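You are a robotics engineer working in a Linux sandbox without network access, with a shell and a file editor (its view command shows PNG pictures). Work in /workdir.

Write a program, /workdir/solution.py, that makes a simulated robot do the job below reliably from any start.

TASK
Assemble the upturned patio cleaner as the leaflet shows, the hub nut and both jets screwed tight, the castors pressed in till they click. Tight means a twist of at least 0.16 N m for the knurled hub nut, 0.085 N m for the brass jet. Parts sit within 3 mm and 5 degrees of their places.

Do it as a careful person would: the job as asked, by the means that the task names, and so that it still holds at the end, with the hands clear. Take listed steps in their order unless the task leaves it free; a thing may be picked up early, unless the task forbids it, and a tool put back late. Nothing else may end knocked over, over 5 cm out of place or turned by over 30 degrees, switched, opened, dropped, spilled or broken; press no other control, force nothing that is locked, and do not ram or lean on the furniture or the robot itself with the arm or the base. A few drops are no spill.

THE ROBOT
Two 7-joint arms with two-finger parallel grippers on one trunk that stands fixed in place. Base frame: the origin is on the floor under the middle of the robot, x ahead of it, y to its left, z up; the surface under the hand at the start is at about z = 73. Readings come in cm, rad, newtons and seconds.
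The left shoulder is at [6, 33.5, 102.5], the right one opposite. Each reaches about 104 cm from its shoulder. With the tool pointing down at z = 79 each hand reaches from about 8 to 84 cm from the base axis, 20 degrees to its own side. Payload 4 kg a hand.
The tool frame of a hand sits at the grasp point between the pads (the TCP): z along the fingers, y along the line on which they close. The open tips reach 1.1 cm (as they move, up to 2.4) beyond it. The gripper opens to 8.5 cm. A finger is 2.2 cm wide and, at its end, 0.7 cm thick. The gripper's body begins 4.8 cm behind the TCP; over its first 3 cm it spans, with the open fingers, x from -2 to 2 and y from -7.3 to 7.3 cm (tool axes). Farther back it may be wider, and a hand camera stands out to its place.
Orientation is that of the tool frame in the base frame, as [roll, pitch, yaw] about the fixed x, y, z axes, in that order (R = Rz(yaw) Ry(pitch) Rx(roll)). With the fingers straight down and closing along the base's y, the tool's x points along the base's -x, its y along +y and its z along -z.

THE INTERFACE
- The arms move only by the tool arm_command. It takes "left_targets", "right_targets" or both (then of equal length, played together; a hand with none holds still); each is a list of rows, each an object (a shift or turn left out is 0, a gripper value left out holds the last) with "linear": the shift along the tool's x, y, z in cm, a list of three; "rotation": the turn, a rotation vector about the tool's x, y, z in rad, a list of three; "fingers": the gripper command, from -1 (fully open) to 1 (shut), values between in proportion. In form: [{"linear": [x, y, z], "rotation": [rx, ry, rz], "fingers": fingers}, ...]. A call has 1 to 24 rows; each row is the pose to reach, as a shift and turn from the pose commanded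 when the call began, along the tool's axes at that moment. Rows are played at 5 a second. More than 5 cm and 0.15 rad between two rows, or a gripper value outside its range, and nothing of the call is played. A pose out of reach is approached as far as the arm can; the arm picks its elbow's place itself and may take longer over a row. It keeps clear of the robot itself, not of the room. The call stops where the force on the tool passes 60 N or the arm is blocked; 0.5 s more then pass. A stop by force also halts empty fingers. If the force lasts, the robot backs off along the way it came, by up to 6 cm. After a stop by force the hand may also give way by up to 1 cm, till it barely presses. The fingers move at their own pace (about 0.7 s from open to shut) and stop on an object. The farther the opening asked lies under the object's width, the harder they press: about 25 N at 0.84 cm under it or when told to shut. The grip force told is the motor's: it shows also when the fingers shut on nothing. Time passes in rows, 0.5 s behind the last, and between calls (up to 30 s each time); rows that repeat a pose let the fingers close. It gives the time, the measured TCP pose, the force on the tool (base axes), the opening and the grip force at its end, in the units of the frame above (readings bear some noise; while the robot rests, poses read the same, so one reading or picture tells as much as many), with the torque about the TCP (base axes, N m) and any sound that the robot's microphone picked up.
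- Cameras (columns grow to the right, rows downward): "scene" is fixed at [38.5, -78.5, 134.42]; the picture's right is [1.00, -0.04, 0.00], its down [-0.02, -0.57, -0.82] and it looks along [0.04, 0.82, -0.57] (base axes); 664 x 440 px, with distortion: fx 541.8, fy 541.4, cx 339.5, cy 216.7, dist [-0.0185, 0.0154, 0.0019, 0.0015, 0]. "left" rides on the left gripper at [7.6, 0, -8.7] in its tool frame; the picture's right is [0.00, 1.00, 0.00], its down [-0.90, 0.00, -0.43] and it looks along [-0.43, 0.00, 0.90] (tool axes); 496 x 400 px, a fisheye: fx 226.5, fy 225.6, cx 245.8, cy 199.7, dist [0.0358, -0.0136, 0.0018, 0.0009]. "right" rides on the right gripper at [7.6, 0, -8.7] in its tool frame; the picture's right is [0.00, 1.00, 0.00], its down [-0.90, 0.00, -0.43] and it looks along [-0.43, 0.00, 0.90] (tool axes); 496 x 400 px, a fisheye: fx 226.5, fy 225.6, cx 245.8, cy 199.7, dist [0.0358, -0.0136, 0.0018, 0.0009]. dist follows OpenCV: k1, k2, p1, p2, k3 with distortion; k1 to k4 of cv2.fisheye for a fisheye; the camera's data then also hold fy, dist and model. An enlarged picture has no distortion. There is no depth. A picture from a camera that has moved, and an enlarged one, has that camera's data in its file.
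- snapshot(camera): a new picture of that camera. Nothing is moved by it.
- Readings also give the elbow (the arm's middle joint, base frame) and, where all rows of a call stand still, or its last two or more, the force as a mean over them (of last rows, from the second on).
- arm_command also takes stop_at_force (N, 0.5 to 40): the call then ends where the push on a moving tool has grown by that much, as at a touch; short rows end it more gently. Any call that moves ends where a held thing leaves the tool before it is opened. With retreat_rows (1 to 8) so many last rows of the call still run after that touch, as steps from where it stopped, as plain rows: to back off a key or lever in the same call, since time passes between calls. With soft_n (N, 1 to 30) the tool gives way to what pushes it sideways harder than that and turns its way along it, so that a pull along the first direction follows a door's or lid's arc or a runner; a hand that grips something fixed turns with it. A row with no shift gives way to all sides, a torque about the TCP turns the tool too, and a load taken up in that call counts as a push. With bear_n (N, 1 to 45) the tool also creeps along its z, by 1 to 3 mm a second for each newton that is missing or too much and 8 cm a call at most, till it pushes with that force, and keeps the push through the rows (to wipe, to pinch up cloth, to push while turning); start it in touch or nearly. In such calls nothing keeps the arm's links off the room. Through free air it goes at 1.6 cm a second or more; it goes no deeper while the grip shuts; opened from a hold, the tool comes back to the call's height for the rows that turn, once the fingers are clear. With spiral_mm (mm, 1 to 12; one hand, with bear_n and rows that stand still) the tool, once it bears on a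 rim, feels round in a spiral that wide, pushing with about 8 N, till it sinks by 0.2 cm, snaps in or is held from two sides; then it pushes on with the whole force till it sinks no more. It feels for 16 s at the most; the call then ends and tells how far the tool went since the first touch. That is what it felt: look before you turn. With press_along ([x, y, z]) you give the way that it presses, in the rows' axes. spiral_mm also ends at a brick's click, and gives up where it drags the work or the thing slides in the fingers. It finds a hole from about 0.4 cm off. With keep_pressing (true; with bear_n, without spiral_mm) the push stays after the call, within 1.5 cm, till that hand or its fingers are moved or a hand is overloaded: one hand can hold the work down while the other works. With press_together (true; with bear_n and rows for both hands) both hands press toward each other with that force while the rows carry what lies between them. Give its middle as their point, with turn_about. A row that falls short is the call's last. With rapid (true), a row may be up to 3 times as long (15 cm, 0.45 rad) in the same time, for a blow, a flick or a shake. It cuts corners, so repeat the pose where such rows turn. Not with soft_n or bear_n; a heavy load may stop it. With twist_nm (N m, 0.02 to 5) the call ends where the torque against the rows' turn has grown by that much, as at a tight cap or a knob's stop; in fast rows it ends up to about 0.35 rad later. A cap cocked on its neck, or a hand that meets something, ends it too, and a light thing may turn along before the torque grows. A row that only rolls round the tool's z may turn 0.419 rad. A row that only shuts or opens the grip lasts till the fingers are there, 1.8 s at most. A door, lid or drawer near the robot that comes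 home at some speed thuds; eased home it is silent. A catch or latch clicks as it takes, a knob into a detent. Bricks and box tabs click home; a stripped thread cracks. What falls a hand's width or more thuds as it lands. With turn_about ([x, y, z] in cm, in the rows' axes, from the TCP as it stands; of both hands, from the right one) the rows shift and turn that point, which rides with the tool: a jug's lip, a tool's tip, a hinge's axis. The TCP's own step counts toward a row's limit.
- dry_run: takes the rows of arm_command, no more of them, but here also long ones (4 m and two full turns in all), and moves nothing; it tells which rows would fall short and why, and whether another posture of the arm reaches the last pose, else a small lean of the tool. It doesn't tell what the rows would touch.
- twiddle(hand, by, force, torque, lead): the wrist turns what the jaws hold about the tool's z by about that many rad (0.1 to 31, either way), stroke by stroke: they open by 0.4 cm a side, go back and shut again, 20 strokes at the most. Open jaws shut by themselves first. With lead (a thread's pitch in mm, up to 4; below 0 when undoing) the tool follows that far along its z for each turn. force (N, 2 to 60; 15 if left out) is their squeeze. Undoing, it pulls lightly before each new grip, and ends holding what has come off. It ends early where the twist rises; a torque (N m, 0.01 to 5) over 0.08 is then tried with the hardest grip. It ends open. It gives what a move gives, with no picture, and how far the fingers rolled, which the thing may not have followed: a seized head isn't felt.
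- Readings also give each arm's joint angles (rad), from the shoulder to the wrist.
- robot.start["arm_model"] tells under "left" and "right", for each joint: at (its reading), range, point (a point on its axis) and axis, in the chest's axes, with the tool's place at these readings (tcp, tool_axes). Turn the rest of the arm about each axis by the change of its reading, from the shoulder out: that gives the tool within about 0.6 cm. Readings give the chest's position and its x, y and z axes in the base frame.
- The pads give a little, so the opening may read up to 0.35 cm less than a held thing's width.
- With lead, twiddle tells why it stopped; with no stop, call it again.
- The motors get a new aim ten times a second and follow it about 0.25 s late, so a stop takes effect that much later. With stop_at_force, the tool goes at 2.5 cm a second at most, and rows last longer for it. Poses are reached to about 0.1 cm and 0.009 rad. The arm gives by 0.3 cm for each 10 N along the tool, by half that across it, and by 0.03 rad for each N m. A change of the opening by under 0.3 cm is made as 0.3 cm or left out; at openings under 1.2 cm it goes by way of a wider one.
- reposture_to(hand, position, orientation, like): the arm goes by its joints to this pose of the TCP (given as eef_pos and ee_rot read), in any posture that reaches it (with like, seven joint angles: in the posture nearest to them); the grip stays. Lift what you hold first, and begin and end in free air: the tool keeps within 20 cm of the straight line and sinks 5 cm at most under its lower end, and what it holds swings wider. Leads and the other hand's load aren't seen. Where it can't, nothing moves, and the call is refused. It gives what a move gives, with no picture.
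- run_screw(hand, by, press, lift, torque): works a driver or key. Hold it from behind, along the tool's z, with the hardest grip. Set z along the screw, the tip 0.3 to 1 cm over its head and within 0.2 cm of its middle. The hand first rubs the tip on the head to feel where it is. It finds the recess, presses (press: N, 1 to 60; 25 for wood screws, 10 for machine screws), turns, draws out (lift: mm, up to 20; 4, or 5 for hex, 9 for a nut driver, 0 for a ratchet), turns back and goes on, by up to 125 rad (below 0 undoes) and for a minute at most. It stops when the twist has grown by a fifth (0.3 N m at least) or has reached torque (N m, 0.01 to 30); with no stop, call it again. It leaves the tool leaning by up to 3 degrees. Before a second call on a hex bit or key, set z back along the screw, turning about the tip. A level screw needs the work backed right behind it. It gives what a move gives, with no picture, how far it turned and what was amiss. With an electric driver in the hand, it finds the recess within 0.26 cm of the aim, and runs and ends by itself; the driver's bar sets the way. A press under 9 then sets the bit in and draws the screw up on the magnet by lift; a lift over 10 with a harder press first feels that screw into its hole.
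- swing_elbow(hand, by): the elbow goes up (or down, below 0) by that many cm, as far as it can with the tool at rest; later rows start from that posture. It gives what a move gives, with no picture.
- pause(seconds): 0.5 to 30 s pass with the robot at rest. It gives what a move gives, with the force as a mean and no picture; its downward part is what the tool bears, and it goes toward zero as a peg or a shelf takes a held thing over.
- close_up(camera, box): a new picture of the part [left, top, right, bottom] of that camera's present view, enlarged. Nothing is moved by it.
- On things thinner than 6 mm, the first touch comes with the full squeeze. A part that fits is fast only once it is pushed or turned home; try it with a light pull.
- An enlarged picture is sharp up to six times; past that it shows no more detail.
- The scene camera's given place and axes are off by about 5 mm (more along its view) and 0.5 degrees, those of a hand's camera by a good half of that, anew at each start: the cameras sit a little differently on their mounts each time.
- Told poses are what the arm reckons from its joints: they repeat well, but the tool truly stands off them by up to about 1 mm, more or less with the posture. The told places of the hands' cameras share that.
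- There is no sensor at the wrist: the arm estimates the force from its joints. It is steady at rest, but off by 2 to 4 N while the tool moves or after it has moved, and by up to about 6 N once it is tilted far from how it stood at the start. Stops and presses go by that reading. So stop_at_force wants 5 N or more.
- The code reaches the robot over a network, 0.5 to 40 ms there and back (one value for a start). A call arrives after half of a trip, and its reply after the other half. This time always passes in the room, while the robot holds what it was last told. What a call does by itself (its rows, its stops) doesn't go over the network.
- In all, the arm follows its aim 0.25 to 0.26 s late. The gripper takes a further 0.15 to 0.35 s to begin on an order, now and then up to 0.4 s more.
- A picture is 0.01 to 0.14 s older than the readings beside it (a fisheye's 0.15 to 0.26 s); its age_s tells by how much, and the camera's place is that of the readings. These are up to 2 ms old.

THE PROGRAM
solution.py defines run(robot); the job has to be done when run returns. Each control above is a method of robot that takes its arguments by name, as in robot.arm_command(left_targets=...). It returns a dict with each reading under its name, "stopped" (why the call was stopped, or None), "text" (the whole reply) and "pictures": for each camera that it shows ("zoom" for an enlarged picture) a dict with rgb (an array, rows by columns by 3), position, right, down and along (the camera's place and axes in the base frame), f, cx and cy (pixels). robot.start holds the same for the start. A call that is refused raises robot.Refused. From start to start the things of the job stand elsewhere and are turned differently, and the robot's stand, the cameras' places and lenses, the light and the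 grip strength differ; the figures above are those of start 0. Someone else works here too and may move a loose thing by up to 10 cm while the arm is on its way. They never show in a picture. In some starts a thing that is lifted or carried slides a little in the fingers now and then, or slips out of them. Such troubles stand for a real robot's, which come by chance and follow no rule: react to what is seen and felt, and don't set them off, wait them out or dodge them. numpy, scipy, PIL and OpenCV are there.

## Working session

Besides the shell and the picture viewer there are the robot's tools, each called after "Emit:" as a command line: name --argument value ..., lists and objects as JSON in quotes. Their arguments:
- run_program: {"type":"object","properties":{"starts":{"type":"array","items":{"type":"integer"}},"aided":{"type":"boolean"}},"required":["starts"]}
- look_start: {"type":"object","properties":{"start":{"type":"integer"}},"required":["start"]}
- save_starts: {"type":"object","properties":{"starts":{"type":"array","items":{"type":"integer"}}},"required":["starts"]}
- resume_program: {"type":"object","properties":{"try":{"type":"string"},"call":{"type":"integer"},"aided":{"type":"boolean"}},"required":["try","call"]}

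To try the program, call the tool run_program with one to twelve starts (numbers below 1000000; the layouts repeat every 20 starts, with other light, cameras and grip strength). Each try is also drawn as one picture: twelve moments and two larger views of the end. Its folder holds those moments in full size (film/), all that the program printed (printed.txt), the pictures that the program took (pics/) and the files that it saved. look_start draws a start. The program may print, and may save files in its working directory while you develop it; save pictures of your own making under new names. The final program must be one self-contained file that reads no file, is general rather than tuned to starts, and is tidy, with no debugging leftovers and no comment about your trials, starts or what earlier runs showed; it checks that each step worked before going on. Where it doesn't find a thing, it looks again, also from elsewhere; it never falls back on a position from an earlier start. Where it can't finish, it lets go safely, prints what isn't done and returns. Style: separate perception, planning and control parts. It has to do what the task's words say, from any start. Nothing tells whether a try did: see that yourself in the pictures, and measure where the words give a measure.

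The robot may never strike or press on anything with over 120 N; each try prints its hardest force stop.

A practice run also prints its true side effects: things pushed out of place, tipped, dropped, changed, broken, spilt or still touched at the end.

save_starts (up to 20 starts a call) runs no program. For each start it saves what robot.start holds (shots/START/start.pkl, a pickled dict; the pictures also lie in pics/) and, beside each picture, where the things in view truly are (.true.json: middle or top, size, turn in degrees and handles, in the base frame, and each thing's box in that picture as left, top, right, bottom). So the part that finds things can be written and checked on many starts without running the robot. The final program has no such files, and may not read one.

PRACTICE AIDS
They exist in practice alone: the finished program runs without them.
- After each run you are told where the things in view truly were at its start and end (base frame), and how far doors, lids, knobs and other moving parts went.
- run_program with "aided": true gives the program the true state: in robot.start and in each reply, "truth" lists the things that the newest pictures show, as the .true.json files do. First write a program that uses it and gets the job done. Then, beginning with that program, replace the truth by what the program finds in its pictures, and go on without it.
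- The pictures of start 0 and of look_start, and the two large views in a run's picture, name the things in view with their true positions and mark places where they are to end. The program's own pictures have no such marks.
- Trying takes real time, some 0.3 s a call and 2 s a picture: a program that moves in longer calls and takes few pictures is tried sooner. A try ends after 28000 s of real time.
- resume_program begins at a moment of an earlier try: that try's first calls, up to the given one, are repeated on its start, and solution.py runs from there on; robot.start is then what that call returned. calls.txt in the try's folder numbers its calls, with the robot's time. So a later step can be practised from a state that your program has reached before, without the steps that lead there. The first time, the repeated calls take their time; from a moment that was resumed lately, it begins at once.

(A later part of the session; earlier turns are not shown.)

```bash
cd /workdir; cat src/e_perception* src/f_kinematics*
```

```text
# ======================================================================================
# Perception: finding the things
# ======================================================================================

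SURE = 0.48


def find_mount(views, tool):
    """How a hand's camera sits off its told place, from pictures of its own fingers."""
    told = views[0].pose
    fingers = Shape(Strokes(apply(inverse(told) @ tool, FINGER_LINES)))
    offsets = grid(span(-0.8, 0.8, 0.07), span(-0.8, 0.8, 0.07), span(-1.2, 1.2, 0.15)) @ told[:3, :3].T
    guess = shift(*offsets[scan(fingers, told, views, offsets, 0.05, spacing=0.25).argmax()]) @ told
    seen = refine(fingers, guess, views, held_to((0.3, 0.3, 0.5), (0.003, 0.003, 0.003), told),
                  (0.05, 0.03, 0.02, 0.015), anchor=told)
    return inverse(seen) @ told, match(fingers, seen, views)


@dataclasses.dataclass(eq=False)
class Thing:
    kind: Kind
    pose: np.ndarray
    score: float = 1.0

    @property
    def middle(self):
        return apply(self.pose, self.kind.middle)

    @property
    def screen(self):
        return self.kind.shape, self.pose

    def away(self, point):
        """The level distance of its middle from a point."""
        return math.hypot(*(self.middle - point)[:2])


def surest(things):
    return max(things, key=lambda thing: thing.score)


def best_views(views, point, count, skip=0):
    """The views that show a point, the largest and steepest first."""
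    showing = [view for view in views if view.shows(point + 1.5 * np.c_[ring(1, 4), np.zeros(4)]).all()]
    return sorted(showing, key=lambda view: (10 + math.hypot(*(view.eye - point)[:2])) / view.focal)[skip:][:count]


def settle(kind, pose, views, screens=(), reaches=(0.15, 0.1, 0.06, 0.04, 0.025), doubt=0.4):
    """The resting thing that the pictures show at or near this pose."""
    stiffness = held_to((doubt, doubt, 0.02 + kind.wobble), (kind.wobble, kind.wobble, 0.3))
    spacing = min(0.3, 0.05 * kind.radius)
    pose = refine(kind.shape, pose, views, stiffness, reaches, screens, spacing, pivot=kind.middle)
    tinted = tint_shares(kind, pose, views, np.zeros((1, 3)), screens)[0]
    score = min(match(kind.shape, pose, views, screens, spacing),
                1.6 * weakest_match(kind.shape, pose, views, screens, spacing))
    return Thing(kind, pose, score * min(1.0, tinted / 0.5))


def search(kind, poses, views, tiles, reach, screens=(), count=1, skip=0):
    """Things of a kind that rest in one of these poses within reach of the tiles' centres, the surest first."""
    steps = span(-reach, reach, 0.2 if kind.radius < 5 else 0.3)
    offsets = grid(steps, steps, [0.0])
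    around = grid(*[span(-reach - 1.5, reach + 1.5, 0.25)] * 2, [1.2])
    guesses = []
    for centre in tiles:
        near = best_views(views, centre, count, skip)
        if sum(sample(view.tints[kind.tint], view.project(centre + around)).sum() for view in near) < 4:
            continue
        for rest in poses:
            pose = shift(*centre) @ rest
            likely = offsets[tint_shares(kind, pose, near, offsets) > (0.35 if kind.radius < 5 else 0.6)]
            if len(likely):
                scores = scan(kind.shape, pose, near, likely, 0.16, spacing=min(0.6, 0.1 * kind.radius))
                guesses.append(Thing(kind, shift(*likely[scores.argmax()]) @ pose, scores.max()))
    tried, found = [], []
    for guess in sorted(guesses, key=lambda thing: -thing.score):
        rivals = [other for other in tried if other.away(guess.middle) < 0.7 * kind.radius]
        if guess.score > 0.2 and len(tried) < 60 and len(rivals) < 6 and all(
                guess.score > 0.7 * other.score for other in rivals):
            tried.append(guess)
            found.append(settle(kind, guess.pose, best_views(views, guess.middle, count, skip), screens))
    return distinct(found)


def distinct(things):
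    """The surest first, and none that overlaps a surer one."""
    kept = []
    for thing in sorted(things, key=lambda thing: -thing.score):
        if all(thing.away(other.middle) > min(2.0, thing.kind.radius) for other in kept):
            kept.append(thing)
    return kept


def find_deck(views, tiles):
    """The deck, but for the quarter turns that its four sockets leave open."""
    for bowl in search(ROUND_OF_DECK, ROUND_OF_DECK.rests, views, tiles, 4.0, count=4)[:1]:
        for deck in search(DECK, DECK.rests, views, [bowl.pose[:3, 3]], 0.0, count=4)[:1]:
            if deck.score > 0.3:
                return deck
    return None


def find_held(kind, expected, tool, view):
    """The part between the fingers, which may have slid or swung on the pads from its expected pose."""
    offsets = grid(span(-1.2, 1.2, 0.1), [0.0], span(-1.2, 1.2, 0.1)) @ tool[:3, :3].T
    stiffness = held_to((0.4, 0.12, 0.4), (0.04, 0.15, 0.1), tool)
    pads = shift(*apply(tool, (0, 0, 1.6)))

    def fitted(guess):
        pose = refine(kind.shape, guess, [view], stiffness, (0.1, 0.06, 0.04, 0.025, 0.015, 0.015), spacing=0.08,
                      pivot=kind.grips[0].place[:3, 3])
        return Thing(kind, pose, match(kind.shape, pose, [view], spacing=0.08))

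    best = fitted(expected)
    if best.score < 0.62:
        guesses = []
        for pitch, roll in itertools.product(span(-0.6, 0.6, 0.15), (-0.5, -0.25, 0.0, 0.25, 0.5)):
            pose = pads @ turn(*pitch * tool[:3, 1]) @ inverse(pads) @ expected @ turn(z=roll)
            scores = scan(kind.shape, pose, [view], offsets, 0.08, spacing=0.2)
            guesses.append(Thing(kind, shift(*offsets[scores.argmax()]) @ pose, scores.max()))
        guesses.sort(key=lambda thing: -thing.score)
        best = surest([best, *(fitted(guess.pose) for guess in guesses[:5])])
    return best


def find_near(shape, expected, pivot, view, screens, reach):
    """The pose and match of a level shape that lies within reach of its expected pose."""
    offsets = grid(span(-reach, reach, 0.08), span(-reach, reach, 0.08), [0.0])
    scores = scan(shape, expected, [view], offsets, 0.06, screens, 0.15)
    pose = refine(shape, shift(*offsets[scores.argmax()]) @ expected, [view],
                  held_to((0.3, 0.3, 0.1), (0.006, 0.006, 0.02)), (0.08, 0.05, 0.03, 0.02, 0.015), screens, 0.1,
                  pivot=pivot)
    return pose, match(shape, pose, [view], screens, 0.1)


def find_seated(seat, home, yaw, view, screens):
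    """The part that stands on a seat or over it, most likely turned by this yaw."""
    kind = seat.kind
    offsets = np.outer(span(-0.2, seat.entry + 0.3, 0.05), UP)

    def guessed(pose):
        scores = scan(kind.shape, pose, [view], offsets, 0.06, screens)
        return Thing(kind, shift(*offsets[scores.argmax()]) @ pose, scores.max())

    def fitted(guess):
        pose = refine(kind.shape, guess.pose, [view], held_to((0.15, 0.15, 0.4), (0.05, 0.05, 0.3)),
                      (0.1, 0.06, 0.04, 0.025, 0.015), screens, 0.08)
        tinted = tint_shares(kind, pose, [view], np.zeros((1, 3)), screens)[0] if kind is not CASTOR else 1.0
        return Thing(kind, pose, match(kind.shape, pose, [view], screens, 0.08) * min(1.0, tinted / 0.3))

    best = fitted(guessed(home @ turn(z=yaw)))
    if kind is JET or kind is CASTOR and best.score < 0.55:
        guesses = [guessed(home @ other) for other in (yaws(4, math.pi / 3) if kind is JET else yaws(24))]
        best = surest([best, *map(fitted, sorted(guesses, key=lambda thing: -thing.score)[:3])])
    return best


MAP_CORNER = np.array([0.0, -70.0])
MAP_CELL = 0.2
MAP_SIZE = (500, 700)
LEAFLET_SLOPE = 1.45
LEAFLET_TOP = 28.0


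def map_cells(points):
    cells = np.clip((points[..., :2] - MAP_CORNER) / MAP_CELL, 0, np.subtract(MAP_SIZE, 1)).astype(int)
    return cells[..., 0], cells[..., 1]


def disc(radius):
    return cv2.getStructuringElement(cv2.MORPH_ELLIPSE, (2 * round(radius) + 1,) * 2)


def find_clutter(views, things):
    """Upper bounds for the heights of all else on the table: what no picture shows to be free air."""
    step = 2
    cell = step * MAP_CELL
    cells = MAP_CORNER + grid(*(np.arange(size // step) + 0.5 for size in MAP_SIZE)) * cell
    known = [apply(thing.pose, Shape(solid).edges(100 * UP, 1.0)[0])
             for thing in things for solid in thing.kind.shape.solids]

    def carved(standing, height, masks):
        kept = np.flatnonzero(standing)
        for view, busy in zip(views, masks):
            points = np.c_[cells[kept], np.full(len(kept), TABLE + height)]
            kept = kept[~view.shows(points) | (sample(busy, view.project(points)) > 0)]
        left = np.zeros(len(cells), np.uint8)
        left[kept] = 1
        return left.reshape(-1, MAP_SIZE[1] // step)

    covered = [1 - view.tints["table"] for view in views]
    for view, busy in zip(views, covered):
        for points in known:
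            view.paint(busy, points, 0, 0.9)
    standing = cv2.morphologyEx(carved(np.ones(len(cells)), 0.2, covered), cv2.MORPH_CLOSE, disc(0.8 / cell))
    standing = cv2.morphologyEx(standing, cv2.MORPH_OPEN, disc(0.8 / cell))
    free, heights = standing == 0, 1.3 * standing
    tall = [cv2.morphologyEx(busy & ~view.tints["brass"], cv2.MORPH_OPEN, disc(3))
            for view, busy in zip(views, covered)]
    for low, high in itertools.pairwise((1.3, 2.5, 4.0, 6.0, 8.0, 10.0, 12.0)):
        standing = carved(standing, low, tall)
        heights[cv2.morphologyEx(standing, cv2.MORPH_CLOSE, disc(1.5 / cell)) > 0] = high
    seen = free.any(0)
    heights[:int(np.median(free.argmax(0)[seen])) + 2] = 1.5
    far_edge = np.where(seen, len(free) - free[::-1].argmax(0), len(free))
    behind = (np.arange(len(free))[:, None] - far_edge + 1) * cell
    heights = np.where(behind > 0, np.minimum(LEAFLET_SLOPE * behind, LEAFLET_TOP), heights)
    return heights.repeat(step, 0).repeat(step, 1).astype(np.float32)


def tiles_over(low, high, reach):
    return grid(*(np.arange(start + reach, end + reach, 2 * reach) for start, end in zip(low, high)), [TABLE])


class Bench:
    """What is known of the things on the table. fitted holds each fitted part's pose in its seat's frame."""

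    AREA = ((18.0, -45.0), (76.0, 51.0))

    def __init__(self):
        self.deck = None
        self.rack = []
        self.loose = []
        self.mirages = []
        self.fitted = {}
        self.key_votes = 0.0
        self.bar_play = 0.0
        self.clutter = np.zeros(MAP_SIZE, np.float32)

    def place(self, seat):
        """A seat's pose in the deck's frame."""
        return turn(z=self.bar_play * seat.swings) @ seat.place

    def home(self, seat):
        return self.deck.pose @ self.place(seat)

    def part_on(self, seat):
        return Thing(seat.kind, self.home(seat) @ self.fitted[seat])

    @property
    def things(self):
        return [self.deck, *self.rack, *map(self.part_on, self.fitted), *self.loose] if self.deck else []

    def ground(self, point):
        """The height of what a loose part would rest on there."""
        return TABLE + DECK_FLOOR * (self.deck.away(point) < DECK_WALL)

    def solids_on(self, seats):
        """The solids of the parts on these seats, in the deck's frame."""
        return [solid for seat in seats for solid in seat.kind.shape.placed(self.place(seat) @ self.fitted[seat])]

    def assembly(self, *without):
        """The hub, the sockets and the parts fitted so far, as one shape in the deck's frame."""
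        return Shape(*HUB, *SOCKETS, *self.solids_on(seat for seat in self.fitted if seat not in without))

    def place_deck(self, views, tiles):
        """Find the deck among these tiles; tells whether it was there."""
        deck = find_deck(views, tiles)
        if deck is None:
            return False
        if self.deck:
            deck.pose = min((deck.pose @ yaw for yaw in yaws(4)), key=lambda pose: angle_between(pose, self.deck.pose))
        self.deck = deck
        for view in best_views(views, deck.pose[:3, 3], 3):
            self.vote_on_key(find_near(self.assembly(), deck.pose, (0, 0, 3), view, [], 0.5)[0], view)
        return True

    def follow_deck(self, view, screens):
        """Follow the small slides and turns of deck and bar in a wide picture; tells whether they are still there."""
        swinging = [seat for seat in self.fitted if seat.swings]
        shape = Shape(BOWL, *self.assembly(*swinging).solids)
        flat = shift(*self.deck.pose[:2, 3], TABLE) @ turn(z=heading(self.deck.pose[:3, 0]))
        offsets = grid(span(-1.2, 1.2, 0.15), span(-1.2, 1.2, 0.15), [0.0])
        guesses = []
        for yaw in span(-0.06, 0.06, 0.03):
            scores = scan(shape, flat @ turn(z=yaw), [view], offsets, 0.1, screens, 0.4) - 0.15 * abs(yaw)
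            guesses.append(Thing(DECK, shift(*offsets[scores.argmax()]) @ flat @ turn(z=yaw), scores.max()))
        pose = refine(shape, surest(guesses).pose, [view], held_to((0.4, 0.4, 0.04), (0.001, 0.001, 0.03)),
                      (0.12, 0.07, 0.04), screens, 0.3)
        self.deck.score = match(shape, pose, [view], screens, 0.3)
        if self.deck.score < 0.35:
            return False
        self.deck.pose = pose
        if swinging:
            bar, screens = Shape(*self.solids_on(swinging)), [*screens, (shape, pose)]
            self.bar_play += max(span(-0.1, 0.1, 0.008) - self.bar_play, key=lambda yaw: scan(
                bar, pose @ turn(z=yaw), [view], np.zeros((1, 3)), 0.07, screens, 0.3)[0])
        return True

    def vote_on_key(self, pose, view, screens=()):
        """Weigh this picture's word on which way the spindle's key points, until the bar is on it."""
        if any(seat.swings for seat in self.fitted):
            return
        hub = Shape(*HUB, *self.solids_on(self.fitted))
        self.key_votes += match(hub, pose, [view], screens) - match(hub, pose @ turn(z=QUARTER), [view], screens)
        if self.key_votes < 0:
            self.deck.pose, self.key_votes = self.deck.pose @ turn(z=QUARTER), -self.key_votes

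    def update(self, wide, close, wanted):
        """Find everything anew in a survey's wide and close pictures; wanted counts the loose parts by kind."""
        if not self.place_deck(wide, tiles_over(*self.AREA, 4.0)):
            return False
        if not self.rack:
            racks = search(RACK, RACK.rests, wide, tiles_over(*self.AREA, 6.0), 6.0)
            self.rack = [rack for rack in racks[:1] if rack.score > 0.5]
        self.loose = []
        for kind, count in wanted.items():
            self.loose += self.find_loose(kind, count, wide if kind is BAR else close)
        self.clutter = find_clutter(wide, self.things)
        return True

    def find_loose(self, kind, count, views):
        """Up to so many loose parts of a kind, looked for in ever less likely places and poses."""
        reach = 6.0 if kind is BAR else 3.0
        screens = [thing.screen for thing in self.things if thing not in self.loose]
        table = [tile for tile in tiles_over(*self.AREA, reach) if self.deck.away(tile) > 11 - reach]
        inside = list(self.deck.pose[:3, 3] + tiles_over((-12, -12), (12, 12), reach) + (DECK_FLOOR - TABLE) * UP)
        usual = [*kind.rests, *kind.perches]
        found = []
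        for tiles, poses, skip in ((table, usual, 0), (inside, usual, 0), (table + inside, kind.falls, 0),
                                   (table + inside, usual, 1), (table + inside, usual, 2)):
            if sum(thing.score > SURE for thing in found) >= count:
                break
            for thing in search(kind, poses, views, tiles, reach, screens, skip=skip):
                if thing.score > 0.37 and self.may_lie(thing):
                    thing.score *= 0.5 ** sum(mirage.kind is kind and mirage.away(thing.middle) < 1.5
                                              for mirage in self.mirages)
                    found = distinct([*found, thing])
        return [thing for thing in found[:count] if thing.score > 0.15]

    def may_lie(self, part):
        """Whether a loose part can be there: on what it seems to rest on, and not within another thing."""
        cloud = apply(part.pose, part.kind.shape.cloud[::5])
        if abs(cloud[:, 2].min() - self.ground(part.middle)) > 0.25 + 3 * part.kind.wobble:
            return False
        for other in self.things:
            if other.away(part.middle) < other.kind.radius + part.kind.radius and not (
                    other.kind is RACK and lean(part.pose) < 0.3 and part.kind is CASTOR):
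                if other.kind.shape.holds(apply(inverse(other.pose), cloud)).mean() > 0.12:
                    return False
        return not any(seat.kind is part.kind and part.away(apply(self.home(seat), part.kind.middle)) < 1.5
                       and lean(part.pose) < 0.3 for step in STEPS for seat in step)


# ======================================================================================
# Planning
# ======================================================================================

class Kinematics:
    """One arm's joints. All methods work on many postures at once."""

    def __init__(self, model, chest):
        self.at = np.array(model["at"])
        self.limits = np.array(model["range"])
        self.points = apply(chest, model["point"])
        self.axes = unit(np.array(model["axis"])) @ chest[:3, :3].T
        self.tool = chest @ frame(model["tcp"], Rotation.from_matrix(np.transpose(model["tool_axes"])).as_matrix())
        self.easy = np.array([0.0, 0.6, -0.45, 1.6, 0.3, 1.1, 0.0])

    def forward(self, joints):
        """The tool's poses, and a point on each joint's axis with that axis."""
        count = len(joints)
        axes, origin = np.tile(np.eye(3), (count, 1, 1)), np.zeros((count, 3))
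        points, directions = np.empty((count, 7, 3)), np.empty((count, 7, 3))
        for joint, (point, axis) in enumerate(zip(self.points, self.axes)):
            points[:, joint], directions[:, joint] = axes @ point + origin, axes @ axis
            angle = (joints[:, joint] - self.at[joint])[:, None, None]
            cross = np.cross(np.eye(3), axis)
            axes = axes @ (np.eye(3) + np.sin(angle) * cross + (1 - np.cos(angle)) * (cross @ cross))
            origin = points[:, joint] - axes @ point
        poses = np.tile(np.eye(4), (count, 1, 1))
        poses[:, :3, :3], poses[:, :3, 3] = axes @ self.tool[:3, :3], axes @ self.tool[:3, 3] + origin
        return poses, points, directions

    def margin(self, joints):
        """How far the joint nearest its end is from it."""
        return np.minimum(joints - self.limits[:, 0], self.limits[:, 1] - joints).min(-1)

    def solve(self, targets, start=None):
        """Postures for these poses, and the joints' margins (below 0 where out of reach).

        With a start they are the postures nearest to it, else easy ones with the elbow up.
        """
        targets = np.asarray(targets)
        joints = np.tile(self.easy, (len(targets), 1)) if start is None else start + np.zeros((len(targets), 1))
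        rounds = 36 if start is None else 10
        for remaining in range(rounds, 0, -1):
            poses, points, axes = self.forward(joints)
            error = np.c_[(targets[:, :3, 3] - poses[:, :3, 3]) / 30,
                          Rotation.from_matrix(targets[:, :3, :3] @ poses[:, :3, :3].transpose(0, 2, 1)).as_rotvec()]
            slopes = np.concatenate([np.cross(axes, poses[:, None, :3, 3] - points) / 30, axes], 2)
            drift = np.zeros_like(joints)
            if start is None:
                drift[:, 6] = (error[:, 3:] * axes[:, 6]).sum(1)
                if remaining > 4:
                    squeeze = (np.maximum(self.limits[:, 0] + 0.5 - joints, 0)
                               - np.maximum(joints - self.limits[:, 1] + 0.5, 0))
                    drift += 0.9 * squeeze + (self.easy - joints) * (0, 0.1, 0.2, 0, 0.05, 0, 0)
            remainder = error - np.einsum("nj,njk->nk", drift, slopes)
            gram = slopes.transpose(0, 2, 1) @ slopes + 1e-3 * np.eye(6)
            step = drift + (slopes @ np.linalg.solve(gram, remainder[..., None]))[..., 0]
            joints[:, :6] += step[:, :6] / np.maximum(1, abs(step[:, :6]).max(1, keepdims=True) / 0.35)
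            joints[:, 6] += step[:, 6]
            if start is None:
                joints[:, 6] = wrap(joints[:, 6])
        return joints, np.where(np.linalg.norm(error, axis=1) < 0.01, self.margin(joints), -1.0)
```

```bash
cd /workdir; cat src/g_planning* src/h_control*
```

```text
HOVER = 9.5
PAD_CLEARANCE = 0.09
WRIST = 31.0
DEAD_END = 12.0
EYE = (7.6, 0.0, -8.7)
LEANING_TILTS = (0.0, -0.25, 0.25, -0.5, 0.5)
TURNING_TILTS = (0.0, -0.3, 0.3, -0.61, 0.61, -0.785, 0.785, -0.96, 0.96)


@dataclasses.dataclass(eq=False)
class Goal:
    """A pose to leave a part in: on a seat, or on the table if there is none."""

    pose: np.ndarray
    seat: Seat = None
    cost: float = 0.0


@dataclasses.dataclass(eq=False)
class Grasp:
    """The tool's pose in a part's frame, the part's width there, and how much wider the fingers open."""

    tool: np.ndarray
    width: float
    cost: float = 0.0
    spare: float = 1.4


@dataclasses.dataclass(eq=False)
class Move:
    arm: object
    part: Thing
    grasp: Grasp
    goal: Goal
    cost: float


def trailing_yaw(deck):
    """The castors' yaw in the deck's frame: along the bar, wheels to the right as in the leaflet."""
    return 0.0 if deck.pose[1, 0] > 0 else math.pi


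def seat_goals(bench, seats):
    goals = []
    for seat in seats:
        for index, yaw in enumerate(yaws(2 if seat.kind is BAR else 24)):
            pose = bench.home(seat) @ turn(z=trailing_yaw(bench.deck)) @ yaw
            goals.append(Goal(pose, seat, 0.3 if seat.kind is CASTOR and index else 0.0))
    return goals


def likeness(pose, other):
    """The cosine of the angle that a part is tipped through between two poses."""
    return float(np.dot(pose[2, :3], other[2, :3]))


def deepest(axes, offsets, width, floors):
    """For pads shifted across the tool by each offset: how far their tips may reach along it.

    axes is the tool's frame in the part's; floors lists poses of the part, each with a height to stay above.
    """
    depths = np.full(len(offsets), np.inf)
    for pose, floor in floors:
        across, closing, along, height = (pose @ axes)[2]
        room = height + across * offsets - abs(across) * PAD_HALF_WIDTH - abs(closing) * (width / 2 + 1.0) - floor
        depths = np.minimum(depths, room / max(-along, 0.01))
    return depths


def pad_place(grip, axes, floors):
    """Where across and along the fingers the pads cover most of a grip's faces, and how well."""
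    offsets = span(-1.0, 1.0, 0.05)
    places = np.c_[offsets, 0 * offsets, np.minimum(deepest(axes, offsets, grip.width, floors), 1.6)]
    half_x, half_z = grip.patch
    faces = apply(inverse(axes) @ grip.place, grid(np.linspace(-half_x, half_x, 5), [0.0],
                                                   np.linspace(-half_z, half_z, 5)))
    inside = np.minimum(PAD_HALF_WIDTH - abs(faces[:, 0] - places[:, :1]), places[:, 2:] - faces[:, 2])
    cover = np.clip(inside + 0.1, 0, 0.7).mean(1) / 0.7 - 0.03 * abs(offsets)
    return places[cover.argmax()], cover.max()


def firm_grasps(part, goal, floors):
    """The ways to hold a part by its kind's grips, as it lies and in the goal's attitude."""
    turning = likeness(part.pose, goal) < 0.9
    for grip, side in itertools.product(part.kind.grips, (1, -1)):
        across = side * (part.pose @ grip.place)[:3, 1]
        if max(abs(across[2]), abs((goal @ grip.place)[2, 1])) > (0.4 if len(part.kind.grips) == 1 else 0.15):
            continue
        down = unit(across * across[2] - UP)
        upright = frame(apply(part.pose, grip.place[:3, 3]), np.c_[np.cross(across, down), across, down])
        for tilt in TURNING_TILTS if turning else LEANING_TILTS:
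            axes = inverse(part.pose) @ upright @ turn(y=tilt)
            if (goal @ axes)[2, 2] < -0.5:
                place, cover = pad_place(grip, axes, floors)
                if cover > 0.15:
                    yield Grasp(axes @ shift(*place) @ shift(z=-tip_depth(grip.width)), grip.width,
                                2 * (1 - cover) + 2 * (not turning) * tilt ** 2)


def makeshift_grasps(part, goal, floors):
    """The ways to pinch a part between any two opposite spots, good for carrying it to a better place."""
    cloud = part.kind.shape.cloud
    cloud = cloud[::len(cloud) // 2500 + 1]
    for yaw, tilt in itertools.product(np.arange(12) * math.pi / 12, (0.0, -0.3, 0.3, -0.6, 0.6)):
        axes = inverse(part.pose) @ pointing_down(part.middle, yaw) @ turn(y=tilt)
        if (goal @ axes)[2, 2] > -0.5:
            continue
        x, y, z = apply(inverse(axes), cloud).T
        offsets = span(x.min(), x.max(), max(0.3, np.ptp(x) / 14))
        for offset, depth in zip(offsets, np.minimum(deepest(axes, offsets, 3.0, floors), z.min() + 3.3)):
            inside = np.minimum(PAD_HALF_WIDTH - abs(x - offset), depth - z)
            between = np.flatnonzero(inside > -0.25)
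            if len(between) < 10:
                continue
            low, high = y[between].min(), y[between].max()
            touches = [between[abs(y[between] - side) < 0.05] for side in (low, high)]
            hold = min(np.percentile(inside[touch], 60) for touch in touches)
            skew = math.dist(*((x[touch].mean(), z[touch].mean()) for touch in touches)) / (high - low + 0.01)
            if hold > 0.3 and skew < 0.3 and 0.7 < high - low < 6.2:
                tool = axes @ shift(offset, (low + high) / 2, depth - tip_depth(high - low))
                cost = 0.8 + 2 * max(0.7 - hold, 0) + 3 * skew + 0.1 * abs(offset) + tilt ** 2
                yield from (Grasp(tool @ side, high - low, cost) for side in yaws(2))


def grasps(part, ground, goal):
    """The ways to hold a part that keep the pads clear where it lies and at the goal."""
    floors = [(part.pose, ground + PAD_CLEARANCE), (goal.pose, TABLE + PAD_CLEARANCE)]
    if goal.seat:
        return list(firm_grasps(part, goal.pose, [*floors, (np.eye(4), part.kind.keep_off)]))
    return [*firm_grasps(part, goal.pose, floors), *makeshift_grasps(part, goal.pose, floors)]


def resting_poses(part):
    """The poses to lay a part down in: usual ones, or half way there, or failing that as it lies."""
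    kind = part.kind
    best = max(likeness(rest, part.pose) for rest in kind.rests)
    poses = [rest for rest in kind.rests if likeness(rest, part.pose) > best - 1e-6]
    if best < -0.5:
        poses = [fall for fall in kind.falls if abs(likeness(fall, part.pose)) < 0.3]
    if poses:
        yield poses[::math.ceil(len(poses) / 8)]
    if best < 0.9:
        level_with = frame(part.pose[:3, 3] - part.middle, part.pose)
        yield all_round(raised(level_with, -apply(level_with, kind.shape.cloud)[:, 2].min()), 8)


class Relief:
    """Heights over the table of what a hand has to keep off."""

    def __init__(self, things, clutter, spared=()):
        heights = np.zeros(MAP_SIZE, np.float32)
        for thing in things:
            points = apply(thing.pose, thing.kind.shape.cloud)
            np.maximum.at(heights, map_cells(points), (points[:, 2] - TABLE).astype(np.float32))
        self.everything = cv2.dilate(np.maximum(heights, clutter), disc(1.0 / MAP_CELL))
        for point, radius in spared:
            cv2.circle(heights, tuple(int(cell) for cell in map_cells(point))[::-1], round(radius / MAP_CELL), 0.0, -1)
        self.tight = cv2.dilate(heights, disc(0.2 / MAP_CELL))
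        self.roomy = cv2.dilate(heights, disc(0.8 / MAP_CELL))
        self.clutter = cv2.dilate(clutter, disc(0.4 / MAP_CELL))

    def cost(self, points):
        """Infinite if these points touch something, else more the less room they have."""
        cells, heights = map_cells(points), points[:, 2] - TABLE
        tight, roomy, clutter = ((layer[cells] - heights).max() for layer in (self.tight, self.roomy, self.clutter))
        return math.inf if tight > -0.02 else 1.5 * min(max(roomy, 0), 1) + 2.0 * min(max(clutter, 0), 4)

    def headroom(self, points):
        return (points[..., 2] - TABLE - self.everything[map_cells(points)]).min()


def spread(poses, points):
    """The points as carried by each of the poses."""
    return points @ poses[:, :3, :3].transpose(0, 2, 1) + poses[:, None, :3, 3]


def in_line(tools, pose):
    """Which of the tool poses lie about straight above or below this one."""
    cosines = ((tools[:, :3, :3] * pose[:3, :3]).sum((1, 2)) - 1) / 2
    return (np.hypot(*(tools[:, :2, 3] - pose[:2, 3]).T) < 1.5) & (cosines > math.cos(0.14))


class Planner:
    """Chooses arms, grasps and ways for one state of the bench."""

    def __init__(self, bench, without=None, seats=()):
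        self.bench = bench
        self.relief = Relief([thing for thing in bench.things if thing is not without], bench.clutter,
                             [(bench.home(seat)[:3, 3], 1.3 if seat.kind is JET else 2.35) for seat in seats])
        self.placings = {}

    def costs(self, arm, tools, widths, spare=0.0):
        """The cost of coming straight down to each of these tool poses; infinite where that can't be done."""
        tools = np.array(tools)
        costs = np.array([self.relief.cost(apply(tool, hand_points(round(width, 1), round(width + spare, 1))))
                          for tool, width in zip(tools, np.broadcast_to(widths, len(tools)))])
        wrists = tools[:, :3, 3] - WRIST * tools[:, :3, 2]
        costs[(wrists[:, 0] < 18) | (arm.sign * wrists[:, 1] < -36)] = np.inf
        free = np.flatnonzero(np.isfinite(costs))
        if len(free):
            above = shift(z=HOVER) @ tools[free]
            joints, margin = arm.kinematics.solve(above)
            margin = np.minimum(margin, arm.kinematics.solve(tools[free], joints)[1])
            eyes = spread(above, np.array([EYE]))[:, 0] - tools[free, :3, 3]
            steepness = np.arccos(unit(eyes)[:, 2])
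            mishaps = sum(in_line(tools[free], pose) for pose in arm.mishaps)
            costs[free] += (np.where(margin < 0.12, np.inf, 3 * np.maximum(0.5 - margin, 0))
                            + 0.5 * (1 + tools[free, 2, 2]) + 0.6 * np.maximum(steepness - 0.6, 0)
                            + 0.04 * abs(joints - arm.joints).sum(1) - 0.5 * in_line(tools[free], arm.pose)
                            + 0.01 * np.maximum(-arm.sign * wrists[free, 1], 0) + 1.0 * mishaps)
        return costs

    def placing(self, arm, grasp, goals):
        """The best goal for a part held in this grasp, and its cost."""
        key = (arm.side, (grasp.tool.round(2) + 0.0).tobytes(), id(goals))
        if key not in self.placings:
            tools = [raised(goal.pose @ grasp.tool, goal.seat.slack if goal.seat else 0.0) for goal in goals]
            costs = self.costs(arm, tools, grasp.width, 1.0) + [goal.cost for goal in goals]
            self.placings[key] = (goals[costs.argmin()], costs.min(), goals)
        return self.placings[key][:2]

    def transfer(self, arms, part, goals):
        """The cheapest way to take a part to one of the goals in one go, or None."""
        options = grasps(part, self.bench.ground(part.middle), goals[0])
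        moves = []
        for arm, (spare, extra) in itertools.product(arms if options else (), ((1.4, 0.0), (0.7, 0.7))):
            if any(move.cost < 1.5 + extra for move in moves if move.arm is arm):
                continue
            costs = self.costs(arm, [part.pose @ grasp.tool for grasp in options],
                               [grasp.width for grasp in options], spare)
            costs += [grasp.cost + extra + 0.2 * arm.parked for grasp in options]
            for index in np.argsort(costs)[:6]:
                if np.isfinite(costs[index]):
                    goal, cost = self.placing(arm, options[index], goals)
                    grasp = dataclasses.replace(options[index], spare=spare)
                    moves.append(Move(arm, part, grasp, goal, costs[index] + cost))
        return min((move for move in moves if np.isfinite(move.cost)), key=lambda move: move.cost, default=None)

    def free_spots(self, kind, near):
        """Places on the table with room for a part, the roomiest and nearest first."""
        room = cv2.distanceTransform((self.relief.everything == 0).astype(np.uint8), cv2.DIST_L2, 5) * MAP_CELL
        spots = grid(span(26, 64, 1.0), span(-32, 36, 1.0), [TABLE])
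        spots = spots[room[map_cells(spots)] > kind.radius + 0.3]
        worth = np.minimum(room[map_cells(spots)], kind.radius + 4) - 0.05 * np.linalg.norm(spots - near, axis=1)
        chosen = []
        for spot in spots[np.argsort(-worth)]:
            if len(chosen) < 5 and all(np.linalg.norm(spot - other) > 10 for other in chosen):
                chosen.append(spot)
        return chosen

    def detour(self, arms, part, goals):
        """The cheapest way to put a part where it can better be taken to the goals from, with its choice of stops."""
        for poses in resting_poses(part):
            stops = []
            for spot in self.free_spots(part.kind, part.middle):
                for pose in poses:
                    onward = self.transfer(arms, Thing(part.kind, shift(*spot) @ pose), goals)
                    stops.append(Goal(shift(*spot) @ pose, cost=onward.cost if onward else DEAD_END))
                if sum(stop.cost < DEAD_END for stop in stops) >= 6:
                    break
            move = self.transfer(arms, part, stops) if stops else None
            if move:
                return move, stops
        return None, []

    def route(self, arm, target):
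        """How far to rise before crossing to a pose, and the postures to cross through; None if out of reach."""
        points, best = arm.bulk, None
        for height in (0.0, 12.0, 17.0, 22.0, 28.0):
            rises = [max(0.0, TABLE + height - apply(pose, points)[:, 2].min()) for pose in (arm.pose, target)]
            start, start_margin = arm.kinematics.solve([raised(arm.pose, rises[0])], arm.joints)
            end, end_margin = arm.kinematics.solve([raised(target, rises[1])])
            if start_margin[0] < -0.3 or end_margin[0] < 0:
                continue
            headroom = self.relief.headroom(spread(arm.kinematics.forward(np.linspace(start[0], end[0], 30))[0], points))
            ends = min(self.relief.headroom(apply(pose, points)) for pose in (arm.pose, target))
            if best is None or headroom > best[0] + 0.5:
                steps = max(1, math.ceil((abs(end - start)[0] / (0.7, 0.7, 0.7, 0.7, 0.7, 0.7, 1.7)).max()))
                best = headroom, rises, np.linspace(start[0], end[0], steps + 1)[1:]
            if headroom > min(2.0, ends - 0.3):
                break
        return best and best[1:]


# ======================================================================================
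# Control
# ======================================================================================

class Setback(Exception):
    """A step didn't go as planned. If the bench may have changed, it has to be looked over again."""

    def __init__(self, reason, changed=True):
        super().__init__(reason)
        self.changed = changed


class Refusal(Setback):
    """The robot refused a call, and nothing moved."""


class Missing(Setback):
    """A seat is empty."""


class Link:
    """The robot's controls, its newest readings and the clicks heard."""

    def __init__(self, robot):
        self.robot = robot
        self.readings = robot.start
        self.still = False
        self.clicks = 0

    def call(self, control, **arguments):
        try:
            reply = getattr(self.robot, control)(**arguments)
        except self.robot.Refused as refusal:
            raise Refusal(f"{control} was refused: {refusal}", changed=False) from refusal
        if control != "close_up":
            self.readings, self.still = reply, control == "pause"
        self.clicks += any("heard" in line and ("snap" in line or "click" in line)
                           for line in reply["text"].splitlines())
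        return reply


@dataclasses.dataclass(eq=False)
class Load:
    kind: Kind
    grasp: Grasp
    origin: np.ndarray


class Arm:
    """One arm with its gripper and camera."""

    def __init__(self, link, side):
        start = link.readings
        self.link, self.side, self.sign = link, side, 1 if side == "left" else -1
        chest = frame(start["chest position"], Rotation.from_matrix(np.transpose(start["chest axes"])).as_matrix())
        self.kinematics = Kinematics(start["arm_model"][side], chest)
        self.lens = start["pictures"][side]
        self.camera = inverse(self.pose) @ camera_pose(self.lens)
        self.mount, self.mount_match = np.eye(4), 0.0
        self.load = None
        self.parked = False
        self.mishaps = []

    def reading(self, name):
        return self.link.readings[f"{self.side}_{name}"]

    @property
    def pose(self):
        return frame(self.reading("eef_pos"), Rotation.from_euler("xyz", self.reading("ee_rot")).as_matrix())

    @property
    def joints(self):
        return np.array(self.reading("joint angles"))

    @property
    def gap(self):
        return self.reading("finger_gap")

    @property
    def held(self):
        """The part in the fingers, where it is believed to be."""
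        return Thing(self.load.kind, self.pose @ inverse(self.load.grasp.tool))

    @property
    def bulk(self):
        """Points on the hand and its load, in the tool's frame."""
        load = [apply(inverse(self.load.grasp.tool), self.load.kind.shape.cloud[::7])] if self.load else []
        return np.vstack([hand_points(round(self.gap, 1)), *load])

    def move(self, control, **arguments):
        """Make a call that moves this arm, and notice if its load is gone."""
        reply = self.link.call(control, **arguments)
        self.parked = False
        if self.load and self.gap < self.load.grasp.width - 0.7:
            name, self.load = self.load.kind.name, None
            raise Setback(f"the {name} left the fingers")
        return reply

    def play(self, rows, **options):
        return self.move("arm_command", **{f"{self.side}_targets": rows}, **options)

    def line(self, target, step=2.5, touch=None):
        """Go straight to a pose; tells whether a touch of that many newtons, or anything else, stopped it."""
        options = {"stop_at_force": touch} if touch else {}
        for _ in range(8):
            way = inverse(self.pose) @ target
            linear, spin = way[:3, 3], rotation_vector(way)
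            count = max(1, math.ceil(max(np.linalg.norm(linear) / step, np.linalg.norm(spin) / 0.12)))
            rows = [{"linear": (linear * share).tolist(), "rotation": (spin * share).tolist()}
                    for share in np.arange(1, min(count, 23) + 1) / count]
            if self.play(rows + rows[-1:], **options)["stopped"]:
                return True
            if count <= 23:
                break
        return False

    def reach(self, target, step=2.5, touch=12.0):
        """Go straight to a pose through what should be free air."""
        for _ in range(2):
            if self.line(target, step, touch):
                raise Setback(f"the {self.side} hand was stopped: {self.link.readings['stopped']}")
            if distance(self.pose, target) < 0.25:
                break
        if distance(self.pose, target) > 0.6:
            raise Setback(f"the {self.side} hand fell short", changed=False)

    def rise(self, height):
        if height > 0.05:
            self.line(raised(self.pose, height), 2.0)

    def cross(self, rises, postures, target):
        """Follow a planned route: up, through the postures, and down to the pose."""
        self.rise(rises[0])
        poses = [*self.kinematics.forward(postures)[0][:-1], raised(target, rises[1])]
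        for pose, joints in zip(poses, postures):
            self.reposture(pose, joints)
        if rises[1] > 0:
            self.reach(target)

    def reposture(self, pose, joints, splits=2):
        """Go to a pose by the joints, in shorter steps if the robot finds no way."""
        try:
            reply = self.move("reposture_to", hand=self.side, position=pose[:3, 3].tolist(), like=joints.tolist(),
                              orientation=Rotation.from_matrix(pose[:3, :3]).as_euler("xyz").tolist())
        except Refusal:
            if not splits:
                raise
            half_way = (self.joints + joints) / 2
            self.reposture(self.kinematics.forward(half_way[None])[0][0], half_way, splits - 1)
            self.reposture(pose, joints, splits - 1)
            return
        if reply["stopped"]:
            raise Setback(f"the {self.side} arm was stopped: {reply['stopped']}")

    def set_gap(self, gap):
        if gap > self.gap + 0.3:
            self.load = None
        if abs(gap - self.gap) > 0.2:
            self.play([{"fingers": float(np.clip(1 - 2 * gap / OPEN, -1, 1))}] * 2)

    def bear(self, force, rows, spiral=None):
        """Push straight down with this force, first feeling round for a hole if a spiral's width is given."""
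        options = {"spiral_mm": spiral} if spiral else {}
        return self.play([{"linear": [0.0, 0.0, 0.0]}] * rows, bear_n=force,
                         press_along=(-self.pose[2, :3]).tolist(), **options)

    def twiddle(self, angle, twist):
        """Screw what is between the fingers by up to this angle; tells whether the twist was reached."""
        self.load = None
        reply = self.move("twiddle", hand=self.side, by=angle, torque=twist, lead=math.copysign(THREAD_LEAD_MM, angle))
        return "rose to the torque" in (reply["stopped"] or "")

    def look(self, point, radius):
        """An enlarged picture of what lies within a radius of a point."""
        if not self.link.still:
            self.link.call("pause", seconds=0.5)
        local = apply(inverse(self.pose @ self.camera @ self.mount), point)
        middle = (self.lens["cx"], self.lens["cy"]) + self.lens["f"] * unit(local[:2]) * math.acos(unit(local)[2])
        size = np.array(self.lens["rgb"].shape[1::-1])
        half = np.clip(self.lens["f"] * math.atan2(radius, np.linalg.norm(local)), 30.0, size.min() / 2 - 1)
        middle = np.clip(middle, half, size - half)
        box = [int(value) for value in (*(middle - half), *(middle + half))]
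        picture = self.link.call("close_up", camera=self.side, box=box)["pictures"]["zoom"]
        return View(picture, self.mount, [apply(self.pose, corners) for corners in hand_corners(self.gap)])

    def calibrate(self):
        """Find how the camera sits on the hand from pictures of the open fingers."""
        views = [self.look(apply(self.pose, (0, side * 4.6, 0.3)), 2.6) for side in (-1, 1)]
        for view in views:
            view.pose = view.pose @ inverse(self.mount)
            view.clear[3:-3, 3:-3] = 1
        mount, score = find_mount(views, self.pose)
        if score > self.mount_match:
            self.mount, self.mount_match = mount, score
```

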